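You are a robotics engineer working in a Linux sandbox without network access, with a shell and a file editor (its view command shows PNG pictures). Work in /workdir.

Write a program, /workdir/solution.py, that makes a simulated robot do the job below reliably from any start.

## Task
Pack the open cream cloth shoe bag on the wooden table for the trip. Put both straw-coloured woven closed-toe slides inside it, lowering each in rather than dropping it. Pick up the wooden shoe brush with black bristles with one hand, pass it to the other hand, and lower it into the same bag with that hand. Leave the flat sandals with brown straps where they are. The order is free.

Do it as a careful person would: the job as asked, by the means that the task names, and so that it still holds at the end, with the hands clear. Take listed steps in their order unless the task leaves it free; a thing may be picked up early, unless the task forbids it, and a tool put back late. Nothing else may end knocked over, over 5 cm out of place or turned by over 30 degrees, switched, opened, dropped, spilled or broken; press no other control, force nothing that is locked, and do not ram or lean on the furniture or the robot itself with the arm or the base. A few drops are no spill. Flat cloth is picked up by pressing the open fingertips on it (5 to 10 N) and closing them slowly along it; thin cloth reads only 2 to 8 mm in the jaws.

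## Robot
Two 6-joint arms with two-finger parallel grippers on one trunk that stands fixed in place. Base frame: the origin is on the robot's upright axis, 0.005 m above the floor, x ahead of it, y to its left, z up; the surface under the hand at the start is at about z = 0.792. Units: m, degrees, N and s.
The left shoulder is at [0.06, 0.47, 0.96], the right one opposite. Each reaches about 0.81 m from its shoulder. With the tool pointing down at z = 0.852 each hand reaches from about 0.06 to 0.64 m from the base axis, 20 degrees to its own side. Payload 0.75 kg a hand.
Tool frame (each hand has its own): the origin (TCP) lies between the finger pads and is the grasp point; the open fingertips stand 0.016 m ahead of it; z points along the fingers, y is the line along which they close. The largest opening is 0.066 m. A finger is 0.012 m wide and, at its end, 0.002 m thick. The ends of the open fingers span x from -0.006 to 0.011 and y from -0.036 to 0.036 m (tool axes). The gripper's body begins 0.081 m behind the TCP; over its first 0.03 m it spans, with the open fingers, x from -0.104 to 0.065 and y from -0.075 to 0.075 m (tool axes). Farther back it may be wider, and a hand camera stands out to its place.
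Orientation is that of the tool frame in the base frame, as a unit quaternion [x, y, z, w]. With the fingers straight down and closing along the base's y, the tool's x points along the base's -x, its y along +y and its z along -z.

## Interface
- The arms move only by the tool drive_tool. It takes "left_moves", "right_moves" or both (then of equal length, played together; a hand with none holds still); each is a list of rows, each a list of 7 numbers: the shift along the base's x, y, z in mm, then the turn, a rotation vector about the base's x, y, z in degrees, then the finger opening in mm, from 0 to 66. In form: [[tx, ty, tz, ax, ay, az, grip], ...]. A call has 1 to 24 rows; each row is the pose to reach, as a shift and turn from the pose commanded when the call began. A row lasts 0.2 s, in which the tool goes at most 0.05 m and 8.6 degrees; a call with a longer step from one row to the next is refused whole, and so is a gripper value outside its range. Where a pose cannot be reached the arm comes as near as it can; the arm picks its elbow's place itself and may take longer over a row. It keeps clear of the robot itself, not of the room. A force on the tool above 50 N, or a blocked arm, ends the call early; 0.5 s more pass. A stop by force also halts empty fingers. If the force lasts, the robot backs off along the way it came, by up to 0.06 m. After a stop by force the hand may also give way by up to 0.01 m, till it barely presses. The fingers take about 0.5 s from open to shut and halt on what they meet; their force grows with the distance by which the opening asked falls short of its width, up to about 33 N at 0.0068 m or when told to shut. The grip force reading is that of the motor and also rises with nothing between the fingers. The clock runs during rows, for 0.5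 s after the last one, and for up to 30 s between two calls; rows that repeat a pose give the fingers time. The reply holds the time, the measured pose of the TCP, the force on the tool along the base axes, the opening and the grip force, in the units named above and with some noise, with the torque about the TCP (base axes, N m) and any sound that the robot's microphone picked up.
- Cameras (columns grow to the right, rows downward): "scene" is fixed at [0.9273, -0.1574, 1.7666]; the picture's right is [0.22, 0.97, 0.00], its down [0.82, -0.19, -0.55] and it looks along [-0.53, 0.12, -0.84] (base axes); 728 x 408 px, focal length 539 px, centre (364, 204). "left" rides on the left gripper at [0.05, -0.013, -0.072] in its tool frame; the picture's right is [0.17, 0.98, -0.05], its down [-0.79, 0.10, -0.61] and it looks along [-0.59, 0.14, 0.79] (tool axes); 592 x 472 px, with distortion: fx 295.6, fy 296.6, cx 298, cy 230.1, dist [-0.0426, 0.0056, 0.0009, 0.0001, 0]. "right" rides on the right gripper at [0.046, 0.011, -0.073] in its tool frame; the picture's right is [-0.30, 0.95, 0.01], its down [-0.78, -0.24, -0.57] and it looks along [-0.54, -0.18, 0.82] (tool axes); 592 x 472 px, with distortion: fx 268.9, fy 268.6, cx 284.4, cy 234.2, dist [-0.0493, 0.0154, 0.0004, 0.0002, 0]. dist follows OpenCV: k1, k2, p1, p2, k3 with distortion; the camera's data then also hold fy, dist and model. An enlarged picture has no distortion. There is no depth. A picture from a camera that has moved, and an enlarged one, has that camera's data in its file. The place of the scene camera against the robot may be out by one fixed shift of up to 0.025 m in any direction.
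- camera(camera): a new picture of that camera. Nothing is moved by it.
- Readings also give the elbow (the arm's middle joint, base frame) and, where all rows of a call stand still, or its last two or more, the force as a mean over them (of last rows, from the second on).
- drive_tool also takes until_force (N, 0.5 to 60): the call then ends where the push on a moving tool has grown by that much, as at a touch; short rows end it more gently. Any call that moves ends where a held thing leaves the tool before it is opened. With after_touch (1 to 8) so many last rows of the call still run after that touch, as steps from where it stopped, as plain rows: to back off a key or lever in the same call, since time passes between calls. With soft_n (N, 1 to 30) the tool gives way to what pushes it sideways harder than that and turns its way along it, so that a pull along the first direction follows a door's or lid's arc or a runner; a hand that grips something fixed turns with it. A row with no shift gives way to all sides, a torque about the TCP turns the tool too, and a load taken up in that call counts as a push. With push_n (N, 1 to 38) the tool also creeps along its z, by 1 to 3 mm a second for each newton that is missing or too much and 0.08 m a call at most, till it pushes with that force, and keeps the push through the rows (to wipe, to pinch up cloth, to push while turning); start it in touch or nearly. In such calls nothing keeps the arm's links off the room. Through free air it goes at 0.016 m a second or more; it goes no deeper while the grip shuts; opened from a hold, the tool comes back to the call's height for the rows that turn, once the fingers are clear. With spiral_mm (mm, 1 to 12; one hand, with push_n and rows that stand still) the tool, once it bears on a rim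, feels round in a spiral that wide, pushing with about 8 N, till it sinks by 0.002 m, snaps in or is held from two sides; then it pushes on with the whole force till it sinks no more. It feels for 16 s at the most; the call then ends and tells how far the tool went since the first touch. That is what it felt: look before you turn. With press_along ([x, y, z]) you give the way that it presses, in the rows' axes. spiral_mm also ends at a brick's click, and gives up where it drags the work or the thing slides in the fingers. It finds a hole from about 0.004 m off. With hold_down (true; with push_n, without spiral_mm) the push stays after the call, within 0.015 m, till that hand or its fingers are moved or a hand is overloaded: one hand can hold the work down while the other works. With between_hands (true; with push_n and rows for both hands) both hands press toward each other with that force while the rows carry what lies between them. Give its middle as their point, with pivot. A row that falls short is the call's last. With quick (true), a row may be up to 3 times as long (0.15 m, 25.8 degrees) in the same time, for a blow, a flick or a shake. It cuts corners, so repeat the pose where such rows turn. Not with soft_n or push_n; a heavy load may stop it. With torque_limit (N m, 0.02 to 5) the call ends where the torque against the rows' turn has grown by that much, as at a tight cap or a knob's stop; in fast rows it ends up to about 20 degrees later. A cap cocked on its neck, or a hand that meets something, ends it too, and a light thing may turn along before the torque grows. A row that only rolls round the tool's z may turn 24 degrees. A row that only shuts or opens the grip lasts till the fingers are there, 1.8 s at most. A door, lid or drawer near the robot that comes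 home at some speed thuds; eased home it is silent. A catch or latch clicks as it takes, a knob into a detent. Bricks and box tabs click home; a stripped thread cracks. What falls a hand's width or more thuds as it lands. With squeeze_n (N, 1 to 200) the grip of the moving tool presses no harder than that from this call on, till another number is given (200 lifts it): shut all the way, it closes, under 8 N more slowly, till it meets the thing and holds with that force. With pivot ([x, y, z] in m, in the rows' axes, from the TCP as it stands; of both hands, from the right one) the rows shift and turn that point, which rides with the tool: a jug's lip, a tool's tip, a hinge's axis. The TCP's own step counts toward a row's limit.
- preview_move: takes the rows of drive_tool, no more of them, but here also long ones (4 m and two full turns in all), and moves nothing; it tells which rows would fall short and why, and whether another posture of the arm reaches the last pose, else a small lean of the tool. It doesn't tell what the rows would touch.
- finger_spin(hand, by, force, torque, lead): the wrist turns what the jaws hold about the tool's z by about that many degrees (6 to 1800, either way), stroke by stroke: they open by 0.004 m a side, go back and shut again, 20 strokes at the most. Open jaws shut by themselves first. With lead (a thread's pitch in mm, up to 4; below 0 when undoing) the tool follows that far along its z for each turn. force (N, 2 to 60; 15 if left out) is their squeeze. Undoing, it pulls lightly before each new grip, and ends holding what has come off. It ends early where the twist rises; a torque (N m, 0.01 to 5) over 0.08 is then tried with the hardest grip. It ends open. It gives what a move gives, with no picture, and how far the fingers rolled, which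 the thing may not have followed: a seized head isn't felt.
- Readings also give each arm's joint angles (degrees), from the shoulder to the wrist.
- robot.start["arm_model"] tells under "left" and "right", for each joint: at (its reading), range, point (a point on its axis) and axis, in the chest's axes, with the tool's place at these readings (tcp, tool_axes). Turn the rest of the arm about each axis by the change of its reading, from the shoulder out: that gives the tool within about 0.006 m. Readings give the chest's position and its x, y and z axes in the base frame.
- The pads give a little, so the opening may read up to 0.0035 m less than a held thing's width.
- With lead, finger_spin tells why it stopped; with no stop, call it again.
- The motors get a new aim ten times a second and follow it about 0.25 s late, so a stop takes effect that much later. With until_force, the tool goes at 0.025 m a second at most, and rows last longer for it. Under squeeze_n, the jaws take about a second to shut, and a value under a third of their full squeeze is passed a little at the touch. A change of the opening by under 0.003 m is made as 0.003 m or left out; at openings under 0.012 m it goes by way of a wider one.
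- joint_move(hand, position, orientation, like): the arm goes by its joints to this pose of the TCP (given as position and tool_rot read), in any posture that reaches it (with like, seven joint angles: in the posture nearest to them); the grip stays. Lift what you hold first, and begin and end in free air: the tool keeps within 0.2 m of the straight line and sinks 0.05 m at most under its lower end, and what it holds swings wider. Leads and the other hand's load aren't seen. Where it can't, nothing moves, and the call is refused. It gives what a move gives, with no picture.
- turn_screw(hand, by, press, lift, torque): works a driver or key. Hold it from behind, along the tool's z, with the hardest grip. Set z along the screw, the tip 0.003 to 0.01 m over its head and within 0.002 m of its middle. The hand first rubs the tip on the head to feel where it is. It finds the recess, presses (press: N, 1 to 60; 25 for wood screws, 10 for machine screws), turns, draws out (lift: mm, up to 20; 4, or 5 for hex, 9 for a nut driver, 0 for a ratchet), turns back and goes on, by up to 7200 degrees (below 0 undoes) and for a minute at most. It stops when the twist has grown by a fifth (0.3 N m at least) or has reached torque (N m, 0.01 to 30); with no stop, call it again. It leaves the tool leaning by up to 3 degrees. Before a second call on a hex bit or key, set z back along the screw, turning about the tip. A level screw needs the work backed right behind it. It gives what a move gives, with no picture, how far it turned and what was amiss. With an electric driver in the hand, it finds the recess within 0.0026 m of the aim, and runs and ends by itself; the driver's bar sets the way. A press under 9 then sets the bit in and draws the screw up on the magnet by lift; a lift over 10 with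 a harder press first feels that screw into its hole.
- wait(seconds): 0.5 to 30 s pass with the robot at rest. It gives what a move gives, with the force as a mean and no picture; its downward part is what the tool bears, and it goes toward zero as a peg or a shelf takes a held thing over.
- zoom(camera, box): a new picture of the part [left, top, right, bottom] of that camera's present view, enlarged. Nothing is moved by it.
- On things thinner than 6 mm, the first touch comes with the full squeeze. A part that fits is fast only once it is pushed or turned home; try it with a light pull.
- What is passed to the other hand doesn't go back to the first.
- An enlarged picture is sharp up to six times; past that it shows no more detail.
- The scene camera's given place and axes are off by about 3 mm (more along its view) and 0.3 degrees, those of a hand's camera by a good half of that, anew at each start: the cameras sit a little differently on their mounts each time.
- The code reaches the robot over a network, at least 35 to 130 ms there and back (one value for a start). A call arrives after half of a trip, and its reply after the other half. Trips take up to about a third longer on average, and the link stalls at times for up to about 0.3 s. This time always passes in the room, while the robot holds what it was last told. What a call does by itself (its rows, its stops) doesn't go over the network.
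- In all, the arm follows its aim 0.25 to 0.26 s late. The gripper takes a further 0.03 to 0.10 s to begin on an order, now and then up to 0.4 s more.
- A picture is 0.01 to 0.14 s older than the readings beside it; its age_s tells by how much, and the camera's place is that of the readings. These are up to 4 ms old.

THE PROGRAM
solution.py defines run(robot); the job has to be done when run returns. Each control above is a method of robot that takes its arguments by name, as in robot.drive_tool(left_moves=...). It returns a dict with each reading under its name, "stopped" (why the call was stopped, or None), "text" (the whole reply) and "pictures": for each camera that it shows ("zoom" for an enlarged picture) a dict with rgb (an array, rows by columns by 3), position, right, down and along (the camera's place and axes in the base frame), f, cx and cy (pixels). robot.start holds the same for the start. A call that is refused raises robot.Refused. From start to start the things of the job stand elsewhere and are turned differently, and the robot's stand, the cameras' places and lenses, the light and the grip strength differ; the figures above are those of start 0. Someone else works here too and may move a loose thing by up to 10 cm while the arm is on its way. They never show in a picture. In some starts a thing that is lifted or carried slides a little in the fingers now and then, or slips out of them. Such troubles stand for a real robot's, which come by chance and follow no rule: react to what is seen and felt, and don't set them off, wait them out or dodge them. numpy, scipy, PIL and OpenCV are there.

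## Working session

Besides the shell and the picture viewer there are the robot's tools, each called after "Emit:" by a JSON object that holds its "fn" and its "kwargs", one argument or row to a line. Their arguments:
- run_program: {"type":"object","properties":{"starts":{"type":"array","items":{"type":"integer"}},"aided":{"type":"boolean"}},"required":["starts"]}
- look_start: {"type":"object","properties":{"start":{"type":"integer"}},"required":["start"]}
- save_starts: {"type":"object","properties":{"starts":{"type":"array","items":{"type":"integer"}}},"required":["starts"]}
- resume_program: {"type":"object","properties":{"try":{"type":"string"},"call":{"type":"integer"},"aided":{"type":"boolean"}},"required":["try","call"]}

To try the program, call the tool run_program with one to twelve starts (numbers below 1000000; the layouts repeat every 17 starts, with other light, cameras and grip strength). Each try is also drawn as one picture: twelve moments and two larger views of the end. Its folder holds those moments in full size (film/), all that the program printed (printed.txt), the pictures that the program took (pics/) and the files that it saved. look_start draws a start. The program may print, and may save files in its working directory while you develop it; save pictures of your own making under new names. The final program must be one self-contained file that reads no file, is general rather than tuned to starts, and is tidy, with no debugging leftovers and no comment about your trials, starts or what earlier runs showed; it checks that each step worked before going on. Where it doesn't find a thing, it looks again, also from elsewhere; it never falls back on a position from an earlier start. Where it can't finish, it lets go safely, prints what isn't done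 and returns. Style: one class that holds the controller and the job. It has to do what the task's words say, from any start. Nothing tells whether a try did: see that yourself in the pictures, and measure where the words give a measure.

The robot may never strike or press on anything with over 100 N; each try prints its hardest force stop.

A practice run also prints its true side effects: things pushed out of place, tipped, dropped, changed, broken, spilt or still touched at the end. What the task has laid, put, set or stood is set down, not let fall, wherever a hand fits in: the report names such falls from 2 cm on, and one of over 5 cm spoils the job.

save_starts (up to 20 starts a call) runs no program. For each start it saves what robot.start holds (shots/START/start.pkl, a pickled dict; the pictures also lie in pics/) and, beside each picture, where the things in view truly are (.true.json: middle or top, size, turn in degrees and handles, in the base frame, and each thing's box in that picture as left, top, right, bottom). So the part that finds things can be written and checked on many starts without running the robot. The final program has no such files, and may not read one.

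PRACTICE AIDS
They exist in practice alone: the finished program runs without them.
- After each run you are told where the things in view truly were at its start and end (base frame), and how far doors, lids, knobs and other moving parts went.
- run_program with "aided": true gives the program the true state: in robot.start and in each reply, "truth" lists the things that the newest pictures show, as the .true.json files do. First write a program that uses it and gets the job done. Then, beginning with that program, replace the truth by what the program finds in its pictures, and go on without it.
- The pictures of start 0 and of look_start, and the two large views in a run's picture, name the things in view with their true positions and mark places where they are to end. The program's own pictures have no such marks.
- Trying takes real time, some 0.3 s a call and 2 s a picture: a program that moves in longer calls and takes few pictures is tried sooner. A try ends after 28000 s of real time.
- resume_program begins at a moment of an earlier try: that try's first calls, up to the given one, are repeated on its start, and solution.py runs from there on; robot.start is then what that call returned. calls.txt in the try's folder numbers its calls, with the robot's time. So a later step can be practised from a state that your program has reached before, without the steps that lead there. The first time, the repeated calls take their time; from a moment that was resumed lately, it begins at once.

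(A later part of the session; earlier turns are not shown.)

```bash
cd /workdir && ls && ls runs | tail -20 && wc -l src/*.py && cat src/a_head.py src/b_views.py
```

```text
dev
pics
runs
shots
solution.py
src
start0
009_start0
009_start1
009_start10
009_start11
009_start12
009_start13
009_start15
009_start16
009_start2
009_start6
009_start8
009_start9
010_start1
011_start1
012_start1
013_start1
014_start1
015_start0
015_start1
015_start14
   48 src/a_head.py
  190 src/b_views.py
  183 src/c_fit.py
   42 src/c_grasp.py
  413 src/d_job.py
  876 total
"""Pack both woven slides and the shoe brush into the cloth shoe bag.

The table's wood grain ties every hand picture to the scene picture, which gives the table's height and the
hands' true poses. Outline models of the things are then fitted to the pictures. A slide is pinched by a side
wall and lowered in heel first; the brush goes from the left hand to the right and is laid across the heels.
Lengths are in metres and angles in degrees.
"""
from itertools import product
from types import SimpleNamespace

import cv2
import numpy as np
from scipy.interpolate import PchipInterpolator
from scipy.ndimage import map_coordinates
from scipy.optimize import least_squares
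from scipy.spatial.transform import Rotation

UP = np.array([0.0, 0.0, 1.0])
DOWN = Rotation.from_quat([0, 1, 0, 0])
CORNER, FAR_CORNER = np.array([0.05, -0.9]), np.array([1.0, 0.75])  # the part of the table that is mapped
GRAIN_CELL, CELL = 0.0015, 0.005
SHOULDER = {"left": np.array([0.06, 0.47, 0.96]), "right": np.array([0.06, -0.47, 0.96])}
ARM_LENGTH, REACH, HAND_LENGTH, ROLL_RANGE = 0.606, 0.59, 0.2, 171
FRICTION = np.array([0.3, 1.05, 0.55])  # by so much the waist, the shoulder and the elbow trail their aim
LOOKOUTS = [(0.22, 0.24), (0.38, 0.22), (0.3, 0.12), (0.3, 0.42)]  # x and distance from the middle
CARRY_HEIGHT = 0.2
LEAST_GAP = {"slide": 0.003, "brush": 0.025}
ON_TABLE = (0.02, 0.02, 0, 8, 0, 0, 0, 0, 0)  # how far a thing's state may be off
IN_HAND = (0.01, 0.01, 0.01, 5, 10, 5, 0, 0, 0)

# Outlines as cross-sections of a unit model: place along it, middle, half width, bottom, top, squareness.
SLIDE = [[-0.50, -0.01, 0.07, 0.19, 0.23, 10], [-0.48, -0.01, 0.21, 0.18, 0.25, 10],
         [-0.44, -0.01, 0.30, 0.18, 0.26, 10], [-0.38, -0.01, 0.36, 0.17, 0.29, 10],
         [-0.25, 0.00, 0.37, 0.18, 0.52, 10], [-0.12, 0.02, 0.37, 0.14, 0.75, 6],
         [-0.02, 0.03, 0.42, 0.09, 0.89, 3.4], [0.10, 0.01, 0.50, 0.08, 0.76, 3.4],
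         [0.22, -0.01, 0.50, 0.09, 0.59, 2.9], [0.33, -0.03, 0.39, 0.11, 0.48, 2.7],
         [0.42, -0.06, 0.25, 0.13, 0.41, 2.7], [0.48, -0.07, 0.12, 0.14, 0.32, 2.7],
         [0.50, -0.07, 0.05, 0.13, 0.22, 2.7]]
BRUSH = [[-0.50, 0, 0.36, 0.67, 0.87, 5], [-0.48, 0, 0.47, 0.66, 0.97, 5], [-0.42, 0, 0.5, 0.67, 1, 5],
         [-0.14, 0, 0.5, 0.67, 1, 5], [0.14, 0, 0.5, 0.67, 1, 5],
         [0.42, 0, 0.5, 0.67, 1, 5], [0.48, 0, 0.47, 0.66, 0.97, 5], [0.50, 0, 0.36, 0.67, 0.87, 5]]
BLOCK = [[x, 0, 0.96 * half, 0.05, top, 8] for x, _, half, _, top, _ in BRUSH]  # the brush on its side or back
BAG = [[-0.50, -0.04, 0.50, 0.08, 1.00, 3], [-0.42, -0.03, 0.55, 0.06, 1.02, 3], [-0.15, -0.02, 0.55, 0, 1.02, 3.5],
       [0.15, -0.01, 0.54, 0, 1.12, 5], [0.42, 0, 0.51, 0.07, 1.22, 9], [0.52, -0.02, 0.47, 0.15, 1.25, 10],
       [0.58, 0, 0.49, 0.65, 1.10, 10], [0.72, 0.01, 0.53, 0.19, 0.38, 10], [0.88, 0, 0.55, 0, 0.02, 10],
       [1.08, 0, 0.55, 0, 0.02, 10], [1.27, 0, 0.50, 0, 0.02, 10]]


# ---------------------------------------------------------------- geometry and cameras

def turn(axis, angle):
    return Rotation.from_euler(axis, angle, degrees=True)


def spin(vector):
    return Rotation.from_rotvec(vector, degrees=True)


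def wrap(angle):
    return (angle + 180) % 360 - 180


def heading(vector):
    return np.degrees(np.arctan2(vector[1], vector[0]))


def plane(z, cell=CELL):
    """The points of the map's grid at height z."""
    x, y = np.meshgrid(*(np.arange(a, b, cell) for a, b in zip(CORNER, FAR_CORNER)), indexing="ij")
    return np.stack([x, y, np.full_like(x, z)], -1)


def make_view(picture, tcp=None):
    """A picture with its camera. Errors of the camera's pose turn about the TCP, if it rides on a hand."""
    eye = np.array(picture["position"], float)
    axes = Rotation.from_matrix([picture["right"], picture["down"], picture["along"]]).as_matrix()
    lens = np.array([[picture["f"], 0, picture["cx"]], [0, picture.get("fy", picture["f"]), picture["cy"]], [0, 0, 1]])
    return SimpleNamespace(
        rgb=picture["rgb"], lens=lens, dist=np.array(picture.get("dist", np.zeros(5)), float),
        eye=eye, axes=axes, given=(eye, axes), pivot=eye if tcp is None else tcp, error=np.zeros(6),
        clear=np.ones(picture["rgb"].shape[:2], np.uint8))


def correct(view, error):
    """Move the camera off its given pose by a rotation vector and a shift."""
    rotation = spin(error[:3]).as_matrix()
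    view.error = np.array(error)
    view.eye = view.pivot + rotation @ (view.given[0] - view.pivot) + error[3:]
    view.axes = view.given[1] @ rotation.T


def project(view, points):
    local = (points - view.eye) @ view.axes.T
    flat = local[..., :2] / np.maximum(local[..., 2:], 1e-3)
    radius = np.minimum((flat ** 2).sum(-1, keepdims=True), 3)
    return flat * (1 + view.dist[0] * radius + view.dist[1] * radius ** 2) * np.diag(view.lens)[:2] + view.lens[:2, 2]


def sight(view, points):
    """Lines of sight to the points, in the camera's axes."""
    return (points - view.eye) @ view.axes.T


def land(view, lines, z):
    """Where lines of sight meet the height z."""
    rays = lines @ view.axes
    return view.eye + rays * (z - view.eye[2]) / rays[..., 2:]


def read(view, image, pixels):
    """The image's values at the pixels; NaN outside the picture and behind the fingers."""
    at = [pixels[..., 1], pixels[..., 0]]
    return np.where(map_coordinates(view.clear, at, order=0), map_coordinates(image, at, np.float32, order=1), np.nan)


def fill_hull(mask, pixels, value=1):
    cv2.fillConvexPoly(mask, cv2.convexHull(np.round(pixels).reshape(-1, 2).astype(np.int32)), value)


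def hide_fingers(view, tcp, rotation, gap):
    tip = np.array([[x, y, 0.016] for x in (-0.006, 0.011) for y in (0, 0.003)])
    root = np.array([[x, y, -0.075] for x in (-0.02, 0.021) for y in (0, 0.045)])
    finger = np.linspace(tip, root, 8).reshape(-1, 3) + [0, gap / 2, 0]
    for side in (-1, 1):
        fill_hull(view.clear, project(view, tcp + rotation.apply(finger * [1, side, 1])), 0)
    view.clear = cv2.erode(view.clear, np.ones((13, 13), np.uint8))


def colour_logs(view):
    """Lightness, red over green and green over blue, as logarithms."""
    logs = np.log(cv2.GaussianBlur(view.rgb.astype(np.float32), None, 1.0) + 8)
    return logs[..., 1], logs[..., 0] - logs[..., 1], logs[..., 1] - logs[..., 2]


def table_samples(view, z, ahead):
    """The colours that the view shows on the table, up to so far ahead of the robot."""
    points = plane(z, 0.01)
    pixels = project(view, points[(points[..., 0] > 0.22) & (points[..., 0] < ahead) & (abs(points[..., 1]) < 0.7)])
    samples = np.array([read(view, layer, pixels) for layer in colour_logs(view)]).T
    return samples[samples[:, 0] > np.log(35)]


def grade_colours(view, z, wood):
    """Give the view its colour maps, counted from the table's colour in that camera and at this exposure."""
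    samples = table_samples(view, z, 0.85)
    samples = samples[(np.abs(samples[:, 1:] - wood[1:]) < 0.07).all(1)]
    view.wood = np.r_[np.median(samples[:, 0]) if len(samples) > 30 else wood[0], wood[1:]]
    view.light, view.red, view.yellow = (a - np.float32(b) for a, b in zip(colour_logs(view), view.wood))
    view.gold = view.yellow + 0.3 * view.light
    view.bare = ((view.gold < 0.13) & (view.gold > -0.3) & (np.abs(view.red + 0.13 * view.light) < 0.09)
                 & (view.light > -1.0) & (view.light < 0.45))


# ---------------------------------------------------------------- calibration on the wood grain

def grain(view, z):
    """The table's grain as seen from above, evened out in contrast, and where it shows."""
    pixels = project(view, plane(z, GRAIN_CELL)).astype(np.float32)
    grey = cv2.cvtColor(view.rgb, cv2.COLOR_RGB2GRAY).astype(np.float32)
    grey = cv2.GaussianBlur(grey, None, view.lens[0, 0] * GRAIN_CELL / max(view.eye[2] - z, 0.05) / 3)
    logs = np.log(cv2.remap(grey, pixels, None, cv2.INTER_LINEAR) + 10)
    detail = cv2.GaussianBlur(logs, None, 0.9) - cv2.GaussianBlur(logs, None, 3.5)
    shows = cv2.remap(cv2.medianBlur(view.bare * view.clear, 7), pixels, None, cv2.INTER_NEAREST)
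    shows = cv2.erode(shows * (np.abs(detail) < 0.1), np.ones((7, 7), np.uint8)).astype(np.float32)
    detail *= shows
    contrast = np.sqrt(cv2.GaussianBlur(detail ** 2, None, 8) / (cv2.GaussianBlur(shows, None, 8) + 1e-3))
    return np.array([detail / (contrast + 0.003), shows])


def match_grain(view, scene, z, search):
    """Pairs of lines of sight, of the view and of the scene camera, to the same spots of grain."""
    half, span = 20, int(search / GRAIN_CELL)
    pattern, shows = grain(view, z)
    reference = np.pad(scene.grain[0] / np.maximum(scene.grain[1], 1) ** 0.8, half + span)
    pattern = np.pad(pattern, half)
    cover = cv2.blur(shows, (2 * half + 1,) * 2, borderType=cv2.BORDER_CONSTANT)
    step = max(6, int(np.sqrt((cover > 0.55).sum() / 250)))
    pairs = []
    for i, j in np.argwhere(cover[::step, ::step] > 0.55) * step:
        patch = pattern[i:i + 2 * half + 1, j:j + 2 * half + 1]
        window = reference[i:i + 2 * (half + span) + 1, j:j + 2 * (half + span) + 1]
        score = cv2.matchTemplate(window, patch, cv2.TM_CCORR) / ((patch ** 2).sum() + 50)
        a, b = np.unravel_index(score.argmax(), score.shape)
        if score[a, b] > 0.25 and 0 < min(a, b) and max(a, b) < 2 * span:
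            peak = np.array([score[a - 1:a + 2, b], score[a, b - 1:b + 2]])
            fine = (peak[:, 0] - peak[:, 2]) / (2 * (peak[:, 0] + peak[:, 2] - 2 * peak[:, 1]) - 1e-9)
            pairs.append([[i, j], fine + [i + a - span, j + b - span]])
    pairs = np.reshape(pairs, (-1, 2, 2))
    if len(pairs) >= 8:
        agree = cv2.findHomography(pairs[:, 0], pairs[:, 1], cv2.RANSAC, min(2.5, 1 + span / 20))[1]
        pairs = pairs[agree.ravel() > 0]
    spots = np.concatenate([pairs * GRAIN_CELL + CORNER, np.full((len(pairs), 2, 1), z)], -1)
    return sight(view, spots[:, 0]), sight(scene, spots[:, 1])


def mismatch(view, scene, z):
    """How far the view and the scene camera disagree on their common spots, in millimetres, outliers damped."""
    gaps = (land(view, view.ties[0], z) - land(scene, view.ties[1], z))[:, :2].ravel() * 1000
    return gaps / (1 + gaps ** 2) ** 0.3 / 2


def register(view, scene, z, doubt, search):
    """Correct a hand's view by the grain, given the doubt in its turn and place. Tells whether that worked."""
    expected, doubt = view.error, np.repeat(doubt, 3)

    def residuals(x):
        correct(view, expected + x * doubt)
        return np.r_[mismatch(view, scene, z), x]

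    x = np.zeros(6)
    for reach in (search, 0.009):
        view.ties = match_grain(view, scene, z, reach)
        if len(view.ties[0]) < 12:
            break
        x = least_squares(residuals, x, max_nfev=30).x
        correct(view, expected + x * doubt)
    worked = len(view.ties[0]) >= 30 and np.abs(x).max() < 3.5 and np.abs(mismatch(view, scene, z)).mean() < 0.35
    if not worked:
        correct(view, expected)
    return worked


def calibrate(views, scene, z):
    """Settle the scene camera and the registered views against each other. Returns the table's height."""
    doubt = np.repeat([[0.25, 0.02]] + [[4, 0.003]] * len(views), 3, axis=1)

    def residuals(x):
        for view, error in zip([scene] + views, x[1:].reshape(-1, 6) * doubt):
            correct(view, error)
        return np.concatenate([x[1:]] + [mismatch(view, scene, z + x[0] / 100) for view in views])

    x = least_squares(residuals, np.zeros(1 + doubt.size), max_nfev=25).x
    residuals(x)
    z += x[0] / 100
    scene.grain = sum(grain(view, z) for view in [scene] + views)
    return z
```

```bash
cd /workdir && cat src/c_fit.py src/c_grasp.py
```

```text
# ---------------------------------------------------------------- outline models and their fit

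def loft(profile):
    """A unit model as rings of points, from its cross-sections."""
    profile = np.array(profile)
    x = np.interp(np.linspace(0, len(profile) - 1, 49), range(len(profile)), profile[:, 0])
    middle, half, low, high, square = PchipInterpolator(profile[:, 0], profile[:, 1:])(x).T[..., None]
    y, z = np.cos(np.linspace(0, np.pi, 21)), np.abs(np.sin(np.linspace(0, np.pi, 21)))
    radius = (np.abs(y) ** square + z ** square) ** (-1 / square)
    y, z = y * radius, z * radius
    return np.stack(np.broadcast_arrays(x[:, None], middle + half * y, low + (high - low) * z), -1)


def make_thing(name, profile, look, size, z):
    """A thing's state is its foot's middle (3), its yaw, pitch and roll (3) and its length, width and height (3)."""
    return SimpleNamespace(name=name, mesh=loft(profile), look=look, state=np.r_[0, 0, z, 0, 0, 0, size], score=0.0)


def moved(thing, place, yaw, mirror=1):
    state = np.r_[place, thing.state[len(place):3], yaw, thing.state[4:]]
    return SimpleNamespace(**{**vars(thing), "state": state, "mesh": thing.mesh * [1, mirror, 1]})


def frame(state):
    return turn("ZYX", state[3:6])


def placed(state, points):
    """Points of a unit model in the base frame."""
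    return (np.asarray(points) * state[6:]) @ frame(state).as_matrix().T + state[:3]


def silhouette(view, thing):
    mask = np.zeros_like(view.clear)
    pixels = project(view, placed(thing.state, thing.mesh))
    for i in range(len(pixels) - 1):
        fill_hull(mask, pixels[i:i + 2])
    return mask, pixels


def find_edges(view, thing, look, search):
    """For model points on the thing's outline: the outward direction, the edge found along it, and its strength."""
    mask, pixels = silhouette(view, thing)
    points, pixels = thing.mesh.reshape(-1, 3), pixels.reshape(-1, 2)
    soft = cv2.GaussianBlur(mask.astype(np.float32), None, 2)
    depth = np.nan_to_num(read(view, soft, pixels), nan=1)
    order = np.argsort(depth)[:np.count_nonzero(depth < 0.72)]
    order = order[np.unique(pixels[order] // 4, axis=0, return_index=True)[1]]
    points, pixels = points[order], pixels[order]
    outward = -np.stack([read(view, slope, pixels) for slope in np.gradient(soft)[::-1]], -1)
    outward /= np.linalg.norm(outward, axis=1, keepdims=True) + 1e-9
    span = search * view.lens[0, 0] / np.maximum(sight(view, placed(thing.state, points))[:, 2:], 0.05)
    steps = np.linspace(-1, 1, 33)
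    line = pixels[:, None] + (np.maximum(span, 4) * steps)[..., None] * outward[:, None]
    stride = np.clip(span / 8, 1, 2.5)[..., None] * outward[:, None]
    drop = sum(read(view, look, line - k * stride) - read(view, look, line + k * stride) for k in (0.7, 1.5, 3)) / 3
    seen = np.isfinite(drop[:, 10:-10]).all(1)
    best = (np.nan_to_num(drop) * (1 - 0.5 * steps ** 2)).argmax(1)
    rows = np.arange(len(best))
    return points[seen], outward[seen], line[rows, best][seen], np.nan_to_num(drop[rows, best])[seen]


def edge_gaps(view, state, edges):
    """How far the outline lies outside the edges found, in metres."""
    points, outward, found, _ = edges
    points = placed(state, points)
    return ((project(view, points) - found) * outward).sum(1) * sight(view, points)[:, 2] / view.lens[0, 0]


def fit(thing, views, doubt, searches=(0.025, 0.015, 0.008, 0.005)):
    """The thing moved onto its edges in the views. Its score is the share of its outline that lies on an edge."""
    doubt, first = np.array(doubt, float), thing.state
    thing = SimpleNamespace(**vars(thing))
    looks, x = [thing.look(view) for view in views], np.zeros(len(doubt))
    for search in searches:
        edges = [find_edges(view, thing, image, search) for view, image in zip(views, looks)]
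        weight = np.clip(np.concatenate([e[3] for e in edges]) / 0.06 - 0.5, 0, 1)

        def gaps(x):
            return np.concatenate([edge_gaps(v, first + x * doubt, e) for v, e in zip(views, edges)]) * 4 / search

        def residuals(x):
            apart = gaps(x)
            return np.r_[weight * apart / (1 + apart ** 2) ** 0.33, x]

        x = least_squares(residuals, x, max_nfev=12).x
        thing.state = first + x * doubt
    thing.score = (weight * (np.abs(gaps(x)) < 2)).sum() / max(len(weight), 25)
    return thing


def straw(view):
    return np.clip(view.gold + 0.1 * np.clip(view.light, -1, 1), -0.15, 0.45)


def bristly(view):
    return np.maximum(straw(view), np.minimum(-1.2 * view.red - 0.15 * view.light, 0.35))


def cream(view):
    return np.clip(0.3 * view.light - view.red, 0, 0.45)


def fuse(layers):
    """The mean of the layers that know a value; zero where none does."""
    return np.nansum(layers, 0) / np.maximum(np.isfinite(layers).sum(0), 1)


def footprint(thing, corner, shape):
    mask = np.zeros(shape, np.uint8)
    fill_hull(mask, (placed(thing.state, thing.mesh)[..., 1::-1] - corner[::-1]) / CELL)
    return mask


def propose(model, views, level, count):
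    """Copies of the model where the views' edges, laid over each other from above, best follow its footprint."""
    points = plane(model.state[2] + level * model.state[8])
    slopes = np.array([np.gradient(read(view, model.look(view), project(view, points))) for view in views])
    slopes = fuse(slopes / np.sqrt((slopes ** 2).sum(1, keepdims=True) + 0.05 ** 2))
    half = int(np.linalg.norm(model.mesh * model.state[6:], axis=-1).max() / CELL) + 5
    yaws, scores = np.arange(0, 360, 4), []
    for yaw in yaws:
        inside = footprint(moved(model, [0, 0], yaw), np.full(2, -half * CELL), (2 * half + 1,) * 2)
        rim = np.array(np.gradient(cv2.GaussianBlur(inside.astype(float), None, 1)))
        rim /= np.hypot(*rim).sum()
        scores.append(sum(cv2.filter2D(a, -1, b, borderType=cv2.BORDER_CONSTANT) for a, b in zip(slopes, rim)))
    best, things = np.max(scores, 0), []
    while len(things) < count and best.max() > 0.03:
        i, j = np.unravel_index(best.argmax(), best.shape)
        things.append(moved(model, CORNER + CELL * np.array([i, j]), yaws[np.argmax([s[i, j] for s in scores])]))
        cv2.circle(best, (int(j), int(i)), int(0.3 * model.state[6] / CELL), 0, -1)
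    return things


def percentiles(views, look, points, shares):
    values = np.concatenate([read(view, look(view), project(view, points)).ravel() for view in views])
    return np.nanpercentile(np.r_[values, 0], shares)


def merit(thing, views):
    """The fit's score, less for a pale colour, for straps across a slide and for a brush without dark bristles."""
    if thing.name == "bag":
        return thing.score
    top = placed(thing.state, thing.mesh[25:40, 5:16])
    if thing.name == "slide":
        pale = 0.18 - percentiles(views, straw, top, 60)
        straps = np.ptp(percentiles(views, lambda view: view.red + 0.13 * view.light, top, [50, 95])) - 0.12
        return thing.score - 2 * max(pale, 0) - 3 * max(straps, 0)
    body = placed(thing.state, [thing.mesh * [0.95, 0.9, share] for share in (0.2, 0.9)])
    bristles, wood = percentiles(views, straw, body, [8, 92])
    return thing.score - 3 * max(0.18 - wood, 0) - 3 * max(bristles + 0.08, 0)


def find(model, views):
    """The things like the model that stand on the table, best first."""
    doubt = np.r_[0.03, 0.03, 0, 10, 0, 0, 0.015 * model.state[6:]]
    ways = list(product((0, 180), (1, -1))) if model.name == "slide" else [(0, 1)]
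    fits, found = [], []
    for guess in propose(model, views, {"bag": 0.05, "slide": 0.35, "brush": 0.9}[model.name], 6):
        if model.name == "bag":
            guess = fit(guess, views, doubt, [0.04])
        best = max((fit(moved(guess, [], guess.state[3] + about, mirror), views, doubt) for about, mirror in ways),
                   key=lambda thing: thing.score)
        best.score = merit(best, views)
        fits.append(best)
    for thing in sorted(fits, key=lambda thing: -thing.score):
        apart = all(np.linalg.norm(thing.state[:2] - other.state[:2]) > 0.06 for other in found)
        if apart and thing.score > (0.45 if model.name == "bag" else 0.6):
            found.append(thing)
    return found


def clearance(views, z, without):
    """For each point of the map, how far the table is seen to be bare all round it, leaving out one thing."""
    bare = fuse([read(view, view.bare.astype(np.float32), project(view, plane(z))) for view in views]) > 0.2
    own = cv2.dilate(footprint(without, CORNER, bare.shape), np.ones((13, 13), np.uint8))
    return cv2.distanceTransform(cv2.medianBlur(bare | own, 5), cv2.DIST_L2, 5) * CELL


def lookup(table_map, points):
    return map_coordinates(table_map, np.moveaxis((points[..., :2] - CORNER) / CELL, -1, 0), order=1)


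# ---------------------------------------------------------------- the arms and their grasps

def wrist(hand, position, rotation):
    """The wrist's place for a tool pose, counted from the shoulder."""
    return position - SHOULDER[hand] - HAND_LENGTH * rotation.apply(UP)


def arm_angles(hand, position, rotation):
    """The waist's heading, the upper arm's rise and the forearm's rise against the upper arm, for a tool pose."""
    arm = wrist(hand, position, rotation)
    length = np.linalg.norm(arm)
    bend = np.degrees(np.arccos(min(length / ARM_LENGTH, 1)))
    return np.array([heading(arm), np.degrees(np.arcsin(arm[2] / length)) + bend, -2 * bend])


def wrist_roll(hand, position, rotation):
    waist, upper, lower = arm_angles(hand, position, rotation)
    return (turn("ZY", [waist, 90 - upper - lower]).inv() * rotation).as_euler("ZYZ", degrees=True)[2]


def turned(position, rotation, vector, centre):
    return centre + spin(vector).apply(position - centre), spin(vector) * rotation


def with_lead(hand, pose, lead):
    """The tool pose after the waist, the shoulder and the elbow have turned a little further."""
    waist, upper, _ = arm_angles(hand, *pose)
    hinge = turn("z", waist).apply([0, -1, 0])
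    elbow = SHOULDER[hand] + turn("ZY", [waist, -upper]).apply([ARM_LENGTH / 2, 0, 0])
    return turned(*turned(*pose, lead[2] * hinge, elbow), lead[1] * hinge + lead[0] * UP, SHOULDER[hand])


def wall_grasp(side, pitch):
    """A slide's side wall between the fingers: the point on the unit model and the tool's rotation against it."""
    return (-0.08, 0.33 * side, 0.56), turn("ZXY", [5 * side, 9 * side, -pitch]) * DOWN


def end_grasp(end):
    """One end of the brush's back between the fingers, which slant so that a second hand fits at the other end."""
    return (0.29 * end, 0, 0.75), turn("ZY", [90 + 90 * end, -40]) * DOWN
```

```bash
cd /workdir && cat src/d_job.py
```

```text
# ---------------------------------------------------------------- the controller and the job

class ShoePacker:
    """Poses are pairs of a position and a rotation. A step that fails raises RuntimeError and is tried again."""

    def __init__(self, robot):
        self.robot, self.now = robot, robot.start
        self.opening = {hand: 66 for hand in SHOULDER}
        self.error = {hand: np.zeros((2, 3)) for hand in SHOULDER}  # true turn and place against the readings
        self.lead = {hand: np.zeros(3) for hand in SHOULDER}
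        self.held = {}
        self.table = min(self.now[hand + "_position"][2] for hand in SHOULDER) - 0.3  # until it is measured
        self.scene = self.wood = self.bag = self.room = None
        self.models, self.passed = [], False

    # ------------------------------------------------------------ moving

    def error_at(self, hand, position):
        return turn("z", heading(position - SHOULDER[hand])).apply(self.error[hand])

    def reading(self, hand):
        return np.array(self.now[hand + "_position"]), Rotation.from_quat(self.now[hand + "_tool_rot"])

    def pose(self, hand):
        position, rotation = self.reading(hand)
        twist, shift = self.error_at(hand, position)
        return position + shift, spin(twist) * rotation

    def as_read(self, hand, position, rotation):
        twist, shift = self.error_at(hand, position)
        return position - shift, spin(-twist) * rotation

    def leant(self, hand, position, rotation, axis=None, pivot=None):
        """The pose leant outward just so far that the arm reaches it, and the angle of that lean."""
        outward = np.cross(position - SHOULDER[hand], UP)
        axis = outward / np.linalg.norm(outward) if axis is None else axis * np.copysign(1, axis @ outward)
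        pivot = position if pivot is None else pivot
        for lean in range(56):
            pose = turned(position, rotation, axis * lean, pivot)
            if np.linalg.norm(wrist(hand, *self.as_read(hand, *pose))) < REACH:
                break
        return *pose, lean

    def drive(self, hand, rows):
        rows = [[*map(float, row), self.opening[hand]] for row in rows]
        self.now = self.robot.drive_tool(**{hand + "_moves": rows})
        for holder, thing in list(self.held.items()):
            if self.now[holder + "_finger_gap"] < LEAST_GAP[thing.name]:
                del self.held[holder]
                raise RuntimeError(f"the {thing.name} is not in the {holder} hand")
        if self.now["stopped"]:
            raise RuntimeError(f"the {hand} arm {self.now['stopped']}")

    def grip(self, hand, opening):
        self.opening[hand] = opening
        self.drive(hand, np.zeros((3, 6)))

    def path(self, hand, position, rotation, pace):
        """Poses, as they will be read, on the straight way to a true pose, turning the way the wrist's range allows."""
        position, rotation = self.as_read(hand, *self.leant(hand, np.asarray(position), rotation)[:2])
        start, attitude = self.reading(hand)
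        swing = Rotation.align_vectors([rotation.apply(UP)], [attitude.apply(UP)])[0]
        roll = ((swing * attitude).inv() * rotation).as_rotvec(degrees=True)[2]
        last = wrist_roll(hand, position, rotation)
        waist = heading(wrist(hand, position, rotation)) - heading(wrist(hand, start, attitude))
        roll += 360 * round((last - wrist_roll(hand, start, attitude) - waist - roll) / 360)
        roll += np.clip(last, -ROLL_RANGE, ROLL_RANGE) - last
        swing = swing.as_rotvec(degrees=True)
        count = max(np.linalg.norm(position - start) / 0.022, np.hypot(roll, np.linalg.norm(swing)) / 4.7) / pace
        shares = (1 - np.cos(np.linspace(0, np.pi, max(int(count) + 2, 5)))) / 2
        return [(start + share * (position - start), spin(share * swing) * attitude * turn("z", share * roll))
                for share in shares]

    def move(self, hand, position, rotation=None, pace=1.0):
        """Go to a true pose. The joints' aims run ahead by as much as their friction holds them back."""
        path = self.path(hand, position, self.pose(hand)[1] if rotation is None else rotation, pace)
        first, aims = self.lead[hand], path[:1]
        for pose, change in zip(path[1:], np.diff([arm_angles(hand, *pose) for pose in path], axis=0)):
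            change = np.clip(5 * change, -0.7 * FRICTION, 0.7 * FRICTION)
            self.lead[hand] = np.clip(self.lead[hand] + change, -FRICTION, FRICTION)
            aims.append(with_lead(hand, pose, self.lead[hand] - first))
        for i in range(0, len(aims) - 1, 20):
            self.drive(hand, [np.r_[1000 * (aim[0] - aims[i][0]), (aim[1] * aims[i][1].inv()).as_rotvec(degrees=True)]
                              for aim in aims[i + 1:i + 21]])

    def rise(self, hand, height):
        position = self.pose(hand)[0]
        if position[2] < self.table + height - 0.02:
            self.move(hand, np.r_[position[:2], self.table + height], pace=0.7)

    def park(self, hand, x=0.22, y=0.24):
        side = np.sign(SHOULDER[hand][1])
        position, rotation = np.array([x, side * y, self.table + 0.32]), turn("z", -11 * side) * DOWN
        if np.linalg.norm(self.pose(hand)[0] - position) > 0.03:
            self.rise(hand, 0.22)
            self.opening[hand] = 0 if hand in self.held else 66
            self.move(hand, position, rotation)

    # ------------------------------------------------------------ seeing

    def hand_view(self, hand, reply):
        position, rotation = self.reading(hand)
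        view = make_view(reply["pictures"][hand], position)
        hide_fingers(view, position, rotation, self.now[hand + "_finger_gap"])
        return view

    def align(self, hand, view):
        """Correct a hand's view by the grain, starting from that arm's last known error, and note the new one."""
        correct(view, np.r_[self.error_at(hand, view.pivot)[0], 0, 0, 0])
        worked = register(view, self.scene, self.table, (1.2, 0.004), 0.025)
        self.note_error(hand, view)
        return worked

    def note_error(self, hand, view):
        self.error[hand] = turn("z", -heading(view.pivot - SHOULDER[hand])).apply(view.error.reshape(2, 3))

    def look(self, hand):
        view = self.hand_view(hand, self.robot.camera(camera=hand))
        grade_colours(view, self.table, self.wood[hand])
        if self.align(hand, view):
            self.scene.grain += grain(view, self.table)
        return view

    def look_from_scene(self):
        view = make_view(self.robot.camera(camera="scene")["pictures"]["scene"])
        correct(view, self.scene.error)
        grade_colours(view, self.table, self.wood["scene"])
        return view

    def measure_table(self, attempt):
        """Find the table's height and colour and the errors of the cameras' poses."""
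        views = []
        for x, y in LOOKOUTS[:3 + attempt][::-1]:
            for hand in SHOULDER:
                self.park(hand, x, y)
                views.append((hand, self.hand_view(hand, self.robot.camera(camera=hand))))
        self.scene = make_view(self.robot.camera(camera="scene")["pictures"]["scene"])
        every = views + [("scene", self.scene)]
        self.wood = {camera: np.median(np.concatenate([table_samples(view, self.table, 0.5)
                                                       for name, view in every if name == camera]), 0)
                     for camera in dict(every)}
        for camera, view in every:
            grade_colours(view, self.table, self.wood[camera])
        self.scene.bare = (self.scene.gold < 0.2) & (self.scene.light > -1)  # the grain shows in glare too
        self.scene.grain, tied = grain(self.scene, self.table), {}
        for i, (hand, view) in list(enumerate(views)) * 2:
            if i not in tied and register(view, self.scene, self.table, (4, 0.04), 0.07) and len(view.ties[0]) > 45:
                self.scene.grain += grain(view, self.table)
                tied[i] = hand, view
        if len(dict(tied.values())) < 2:
            raise RuntimeError("the table's grain is not seen by both hands")
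        self.table = calibrate([view for _, view in tied.values()], self.scene, self.table)
        for hand, view in sorted(tied.values(), key=lambda pair: len(pair[1].ties[0])):
            self.note_error(hand, view)
        self.table = calibrate([view for hand, view in views if self.align(hand, view)], self.scene, self.table)
        for name, profile, look, size in (("bag", BAG, cream, (0.3, 0.21, 0.1)),
                                          ("slide", SLIDE, straw, (0.27, 0.092, 0.064)),
                                          ("brush", BRUSH, straw, (0.149, 0.045, 0.042)),
                                          ("brush", BLOCK, bristly, (0.149, 0.045, 0.042))):
            self.models.append(make_thing(name, profile, look, np.multiply(size, self.table / 0.8), self.table))

    def search(self, name, count=1):
        """So many things of that kind outside the bag, looked for from further places until they are found."""
        for hand in SHOULDER:
            self.park(hand)
        views = [self.look_from_scene()]
        for x, y in LOOKOUTS:
            for hand in SHOULDER:
                self.park(hand, x, y)
                views.append(self.look(hand))
            found = [thing for model in self.models if model.name == name for thing in find(model, views)
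                     if name == "bag" or not self.inside(thing)]
            if len(found) >= count:
                break
        for hand in SHOULDER:
            self.park(hand)
        if not found:
            raise RuntimeError(f"no {name} is seen on the table")
        return found[:count], views

    def in_bag(self, points):
        """Points in the bag's axes, as shares of its size."""
        return frame(self.bag.state).inv().apply(np.reshape(points, (-1, 3)) - self.bag.state[:3]) / self.bag.state[6:]

    def inside(self, thing):
        return (np.abs(self.in_bag(placed(thing.state, thing.mesh))) < [0.56, 0.58, 1.15]).all(1).mean() > 0.9

    def free_spot(self):
        """The roomiest place on the table that both hands reach."""
        spots = np.array(list(product(np.arange(0.26, 0.41, 0.01), np.arange(-0.06, 0.07, 0.02), [self.table])))
        room = np.min([lookup(self.room, spots + [0, y, 0]) for y in np.linspace(-0.1, 0.1, 5)], 0)
        return spots[np.argmax(np.minimum(room, 0.1) - 0.1 * np.abs(spots[:, 1]) - 0.02 * spots[:, 0])]

    # ------------------------------------------------------------ taking, carrying and setting down

    def grasp_pose(self, hand, thing, grasp):
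        rotation = frame(thing.state)
        return self.leant(hand, placed(thing.state, grasp[0]), rotation * grasp[1])

    def follow(self, thing, views, doubt):
        thing = fit(thing, views, doubt)
        if thing.score < 0.55:
            raise RuntimeError(f"the {thing.name} is no longer where it was")
        return thing

    def note_hold(self, hand, thing):
        position, rotation = self.pose(hand)
        back = frame(thing.state).inv()
        thing.hold = back.apply(position - thing.state[:3]), back * rotation
        self.held[hand] = thing

    def carried(self, hand):
        """The held thing where the hand has it now."""
        thing, (position, rotation) = self.held[hand], self.pose(hand)
        rotation = rotation * thing.hold[1].inv()
        thing.state = np.r_[position - rotation.apply(thing.hold[0]), rotation.as_euler("ZYX", degrees=True),
                            thing.state[6:]]
        return thing

    def close_on(self, hand, thing, grasp):
        """From just above the grasp, go down in two steps, which takes out the joints' lag, and shut the fingers."""
        position, rotation, _ = self.grasp_pose(hand, thing, grasp)
        self.move(hand, position - 0.035 * rotation.apply(UP), rotation, pace=0.5)
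        self.move(hand, position, rotation, pace=0.3)
        self.note_hold(hand, moved(thing, [], thing.state[3]))
        square = Rotation.align_vectors([grasp[1].apply([0, 1, 0])], [self.held[hand].hold[1].apply([0, 1, 0])])[0]
        self.held[hand].hold = self.held[hand].hold[0], square * self.held[hand].hold[1]
        self.grip(hand, 0)

    def pick(self, hand, thing, grasp):
        """Take a thing off the table, looking at it twice on the way down."""
        self.opening[hand] = 66
        for offset in ([0.05, 0, -0.13], [0.02, 0, -0.05]):
            position, rotation, _ = self.grasp_pose(hand, thing, grasp)
            self.move(hand, position + rotation.apply(offset) + 0.03 * UP, rotation)
            thing = self.follow(thing, [self.look(hand)], ON_TABLE)
        self.opening[hand] = 42 if thing.name == "slide" else 66
        self.close_on(hand, thing, grasp)

    def carry(self, hand, place, rotation, point=(0, 0, 0), **options):
        """Bring a point of the held thing's underside to a place, rolled as far as the arm's reach needs."""
        thing = self.held[hand]
        position = place + rotation.apply(thing.hold[0] - np.multiply(point, thing.state[6:]))
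        axis = rotation.apply([1, 0, 0]) if thing.name == "slide" and hand == "right" else None
        position, attitude, lean = self.leant(hand, position, rotation * thing.hold[1], axis, place)
        return self.move(hand, position + UP * 0.42 * thing.state[7] * np.sin(np.radians(lean)), attitude, **options)

    def let_go(self, hand):
        thing = self.carried(hand)
        del self.held[hand]
        self.grip(hand, min(66, 1000 * self.now[hand + "_finger_gap"] + 20))
        position, rotation = self.pose(hand)
        self.move(hand, position - 0.06 * rotation.apply(UP) + 0.03 * UP, pace=0.4)
        return thing

    def lay_on_table(self, hand):
        """Lay the held thing where both hands reach it, pointing to the left."""
        spot, rotation = self.free_spot(), turn("z", 90 if self.held[hand].name == "slide" else -90)
        self.rise(hand, CARRY_HEIGHT)
        self.move(hand, spot + CARRY_HEIGHT * UP, pace=0.8)
        for height, pace in ((0.14, 0.8), (0.03, 0.6), (-0.003, 0.3)):
            self.carry(hand, spot + height * UP, rotation, pace=pace)
        self.let_go(hand)

    def bring_within_reach(self, thing):
        if thing.name == "slide":
            grasps = [wall_grasp(side, pitch) for side in (1, -1) for pitch in (0, 15, -15)]
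        else:
            grasps = [((0, 0, 0.75), turn("z", about) * DOWN) for about in (0, 180)]
        self.pick("left", thing, min(grasps, key=lambda grasp: self.strain("left", thing, grasp)))
        self.lay_on_table("left")

    def strain(self, hand, thing, grasp):
        """By how many degrees the arm falls short of a grasp."""
        position, rotation, lean = self.grasp_pose(hand, thing, grasp)
        roll = abs(wrist_roll(hand, *self.as_read(hand, position, rotation)))
        return lean + max(0, roll - ROLL_RANGE) + roll / 180

    # ------------------------------------------------------------ the job

    def look_into_bag(self):
        self.rise("right", 0.2)
        self.opening["right"] = 66
        self.move("right", self.bag.state[:3] + [-0.13, -0.01, 0.29], turn("ZY", [168, 33]) * DOWN)
        return self.look("right")

    def find_bag(self, attempt):
        (self.bag,), views = self.search("bag")
        doubt = np.r_[ON_TABLE[:6], 0.01 * self.bag.state[6:]]
        self.bag = fit(self.bag, views + [self.look_into_bag()], doubt)

    def watch(self, point):
        """The left hand's view of a point, from the side."""
        position = np.r_[0.28, max(point[1] + 0.36, 0), self.table + 0.32]
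        self.move("left", position, turn("ZY", [heading(point - position), -40]) * DOWN)
        return self.look("left")

    def inspect_slide(self):
        """See how the slide hangs in the right hand."""
        slide = self.carried("right")
        views = [self.watch(slide.state[:3]), self.look_from_scene()]
        seen = self.follow(fit(slide, views, IN_HAND, [0.035]), views, IN_HAND)
        self.note_hold("right", seen)
        if abs(seen.state[4] - slide.state[4]) > 15:
            raise RuntimeError("the slide has turned in the fingers")

    def check_packed(self, thing):
        views = [self.look_into_bag()]
        self.park("right")
        views.append(self.look_from_scene())

    def pack_slide(self, attempt, count):
        near = np.sign(self.in_bag(SHOULDER["right"])[0, 1])
        lane = near if count == 1 else -near
        grasps = [wall_grasp(-near, pitch) for pitch in (12, 6, 18, 0)]
        for _ in range(2):
            slides, views = self.search("slide", count)
            strain, slide, grasp = min(((self.strain("right", slide, grasp) + i, slide, grasp)
                                        for slide in slides for i, grasp in enumerate(grasps)), key=lambda c: c[0])
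            self.room = clearance(views, self.table, slide)
            if strain < 18:
                break
            self.bring_within_reach(slide)
        else:
            raise RuntimeError("the slide is out of the right hand's reach")
        self.pick("right", slide, grasp)
        self.rise("right", CARRY_HEIGHT)
        bag = self.bag.state
        front = placed(bag, [0, 1.15 * near, 0])
        self.move("right", front + CARRY_HEIGHT * UP, pace=0.8)
        self.carry("right", front + 0.16 * UP, frame(bag))
        self.inspect_slide()
        scale, end = bag[6] / 0.3, -0.5 * slide.state[6] / bag[6] - 0.015
        entry, rest = (0.085, 0.21) if lane == near else (0.12, 0.24)
        for along, across, height, slant, pace in ((-0.2, entry, 1.5, 18, 0.9), (-0.23, entry, 0.65, 25, 0.5),
                                                   (end + 0.02, entry, 0.35, 22, 0.4), (end, entry + 0.02, 0.25, 11, 0.4),
                                                   (end, rest, 0, 0, 0.3)):
            rotation = frame(bag) * turn("y", -slant)
            self.carry("right", placed(bag, [along, lane * across, height]), rotation, (-0.5, 0, 0), pace=pace)
        self.check_packed(self.let_go("right"))

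    def take_brush(self):
        """The left hand takes the brush by one end, from the side where there is room for it."""
        for _ in range(2):
            (brush,), views = self.search("brush")
            self.room = clearance(views, self.table, brush)
            for about in (0, 180):
                brush = moved(brush, [], brush.state[3] + about)
                position, rotation, _ = self.grasp_pose("left", brush, end_grasp(-1))
                body = position - np.outer([0.08, 0.14, 0.2], rotation.apply(UP))
                outward = (position - SHOULDER["left"])[:2] @ rotation.apply(UP)[:2] > 0
                if outward and self.strain("left", brush, end_grasp(-1)) < 12 and lookup(self.room, body).min() > 0.06:
                    return self.pick("left", brush, end_grasp(-1))
            self.bring_within_reach(brush)
        raise RuntimeError("there is no room to take the brush")

    def pass_brush(self):
        spot = self.free_spot()
        self.rise("left", CARRY_HEIGHT)
        for height in (0.16, 0.04):
            self.carry("left", spot + height * UP, turn("z", -90), pace=0.7)
        self.opening["right"] = 66
        for back in (0.2, 0.09):
            position, rotation, _ = self.grasp_pose("right", self.carried("left"), end_grasp(1))
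            self.move("right", position - back * rotation.apply(UP), rotation)
        views = [self.look("left"), self.look("right")]
        brush = self.follow(self.carried("left"), views, IN_HAND)
        self.note_hold("left", brush)
        self.close_on("right", brush, end_grasp(1))
        self.passed = True
        self.let_go("left")
        self.park("left")

    def pack_brush(self, attempt):
        self.take_brush()
        self.pass_brush()
        bag = self.bag.state
        near = np.sign(self.in_bag(SHOULDER["right"])[0, 1])
        self.rise("right", CARRY_HEIGHT)
        for along, height, pace in ((-0.15, 1.6, 0.7), (-0.18, 0.7, 0.5), (-0.23, 0.33, 0.3)):
            self.carry("right", placed(bag, [along, -0.07 * near, height]), frame(bag) * turn("z", 90 * near), pace=pace)
        self.check_packed(self.let_go("right"))

    def recover(self):
        for hand in SHOULDER:
            if hand not in self.held:
                self.grip(hand, min(66, 1000 * self.now[hand + "_finger_gap"] + 25))
                self.park(hand)
        for hand in list(self.held):
            self.lay_on_table(hand)
            self.park(hand)

    def persist(self, label, step, *arguments):
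        for attempt in range(4):
            try:
                self.recover()
                step(attempt, *arguments)
                return True
            except (RuntimeError, self.robot.Refused) as trouble:
                print(f"{label}: {trouble}")
        print(f"Not done: {label}")
        return False

    def run(self):
        if self.persist("measuring the table", self.measure_table) and self.persist("finding the bag", self.find_bag):
            self.persist("packing the first slide", self.pack_slide, 2)
            self.persist("packing the second slide", self.pack_slide, 1)
            self.persist("packing the brush", self.pack_brush)
        self.recover()


def run(robot):
    ShoePacker(robot).run()
```

```bash
cd /workdir; cat dev/build.sh; cat dev/debug.py; cat dev/ed.py; cat dev/ends.py; cat dev/mont.py
```

```text
# build.sh [debug|film]
cd /workdir; cat src/*.py > solution.py; cp solution.py dev/sol.py
if [ -n "$1" ]; then cat dev/debug.py >> solution.py; [ "$1" = film ] && echo "FILM=True" >> solution.py || echo "FILM=False" >> solution.py; fi


import pickle, traceback
class Spy:
    def __init__(s, robot):
        s.r=robot; s.start=robot.start; s.Refused=robot.Refused; s.T={}; s.n=0; s.f=open('trace.txt','w'); s.keep(robot.start)
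    def keep(s,o):
        for t in o.get('truth',[]) or []: s.T[t['name']]=t
    def log(s,*a): print(*a,file=s.f,flush=True)
    def __getattr__(s,k):
        def call(**kw):
            o=getattr(s.r,k)(**kw); s.n+=1; s.keep(o)
            if k=='drive_tool':
                h='left' if 'left_moves' in kw else 'right'
                s.log(f'   #{s.n}',h[0],'t',o['time_s'],o[h+'_position'],'F',o[h+'_contact_force'],'gap',o[h+'_finger_gap'],'q',[round(x) for x in o[h+'_joint angles']],o['stopped'] or '',[o[x] for x in o if 'sound' in x] or '', 'SHORT' if 'short' in o['text'] else '')
                if o['stopped'] or 'short' in o['text']: s.log(o['text'][-200:].replace('\n',' | '))
            else: s.log(f'   #{s.n}',k,kw,[(t['name'][:7],t['centre'],t.get('yaw'),t.get('tilt')) for t in o.get('truth',[]) or [] if t['name'].startswith(('left w','right w','shoe br'))])
            return o
        return call
def _wrap(name):
    f=getattr(ShoePacker,name)
    def g(self,*a,**k):
        d=lambda x: f'{x.name}{x.state.round(3).tolist()} s{x.score:.2f}' if hasattr(x,'mesh') else (str(x.round(3)) if isinstance(x,np.ndarray) else (str(x) if isinstance(x,(str,int,float)) else '.'))
        if name!='move': self.robot.log(name,*[d(x) for x in a])
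        r=f(self,*a,**k)
        if name=='move':
            p,R=self.pose(a[0]); self.robot.log('      err',((p-a[1])*1000).round(),'tilt',round(float(np.degrees(np.arccos(-R.apply(UP)[2])))),(R*a[2].inv()).as_rotvec(degrees=True).round() if len(a)>2 else '')
        elif name=='search': self.robot.log('  ->',*[d(x) for x in r[0]])
        elif name=='align': self.robot.log('  ->',r,len(a[1].ties[0]),self.error[a[0]][0].round(1),(self.error[a[0]][1]*1000).round())
        elif name=='measure_table': self.robot.log('  -> table',self.table)
        elif name=='carry':
            if a[0] in self.held: self.robot.log('  ->',d(self.carried(a[0])))
            if FILM and a[0]=='right':
                u=project(self.scene,self.bag.state[:3]+[0,0,.06]); w=self.scene.lens[0,0]*.28/sight(self.scene,self.bag.state[:3])[2]
                y1=min(408,u[1]+w*.6); self.robot.zoom(camera='scene',box=[int(max(0,u[0]-w)),int(max(0,y1-1.2*w)),int(min(728,u[0]+w)),int(y1)])
        elif hasattr(r,'mesh') or isinstance(r,(bool,np.bool_,np.ndarray)): self.robot.log('  ->',d(r) if not isinstance(r,np.bool_) else r)
        if hasattr(r,'rgb') and name in('look','look_from_scene'): r.n=self.robot.n; r.T=dict(self.robot.T); r.name=a[0] if a and isinstance(a[0],str) else 'scene'; r.held={h:self.carried(h).state.copy() for h in self.held}; self.robot.views.append(r)
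        return r
    setattr(ShoePacker,name,g)
for _n in [n for n in vars(ShoePacker) if not n.startswith('_') and n not in('error_at','path','reading','pose','as_read','leant','drive','hand_view','note_error','in_bag','inside','grasp_pose','carried','strain','run','persist','park','rise','note_hold','grip')]: _wrap(_n)
def run(robot):
    spy=Spy(robot); spy.views=[]; job=ShoePacker(spy)
    try: job.run()
    finally:
        for v in spy.views:
            for k in('light','red','yellow','gold','bare','grain','ties'): v.__dict__.pop(k,None)
        pickle.dump(dict(views=spy.views,table=job.table,bag=job.bag and job.bag.state),open('views.pkl','wb'))
def sub(p,*pairs):
    p='/workdir/src/'+p; s=open(p).read()
    for a,b in zip(pairs[::2],pairs[1::2]):
        assert s.count(a)==1,(s.count(a),a); s=s.replace(a,b)
    open(p,'w').write(s)
import sys,glob,cv2
from mont import mont
ims=[];lab=[]
for d in sorted(glob.glob(f'/workdir/runs/{sys.argv[1]}_*')):
    for c in('right','scene'):
        f=sorted(glob.glob(f'{d}/pics/*_{c}.png'))[-1]; im=cv2.imread(f); ims.append(cv2.resize(im[:340] if c=='right' else im,(592,340))); lab.append(d.split('_')[-1])
cv2.imwrite('/tmp/a.jpg',mont(ims,4 if len(ims)>6 else 2,.8 if len(ims)>6 else 1.2,lab))
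import cv2, numpy as np, sys
def mont(ims, cols, scale=1.0, labels=None):
    out=[]
    h=max(i.shape[0] for i in ims); w=max(i.shape[1] for i in ims)
    for k,i in enumerate(ims):
        c=np.zeros((h,w,3),np.uint8); c[:i.shape[0],:i.shape[1]]=i
        if scale!=1: c=cv2.resize(c,None,fx=scale,fy=scale,interpolation=cv2.INTER_AREA)
        if labels: cv2.putText(c,str(labels[k]),(4,16),0,0.55,(0,255,0),2)
        out.append(c)
    while len(out)%cols: out.append(np.zeros_like(out[0]))
    return np.vstack([np.hstack(out[i:i+cols]) for i in range(0,len(out),cols)])
if __name__=='__main__':
    o,cols,scale=sys.argv[1],int(sys.argv[2]),float(sys.argv[3])
    fs=sys.argv[4:]
    cv2.imwrite(o,mont([cv2.imread(f) for f in fs],cols,scale,[f.replace('pics/','').replace('.png','').replace('runs/','').replace('shots/','')[-30:] for f in fs]))
```

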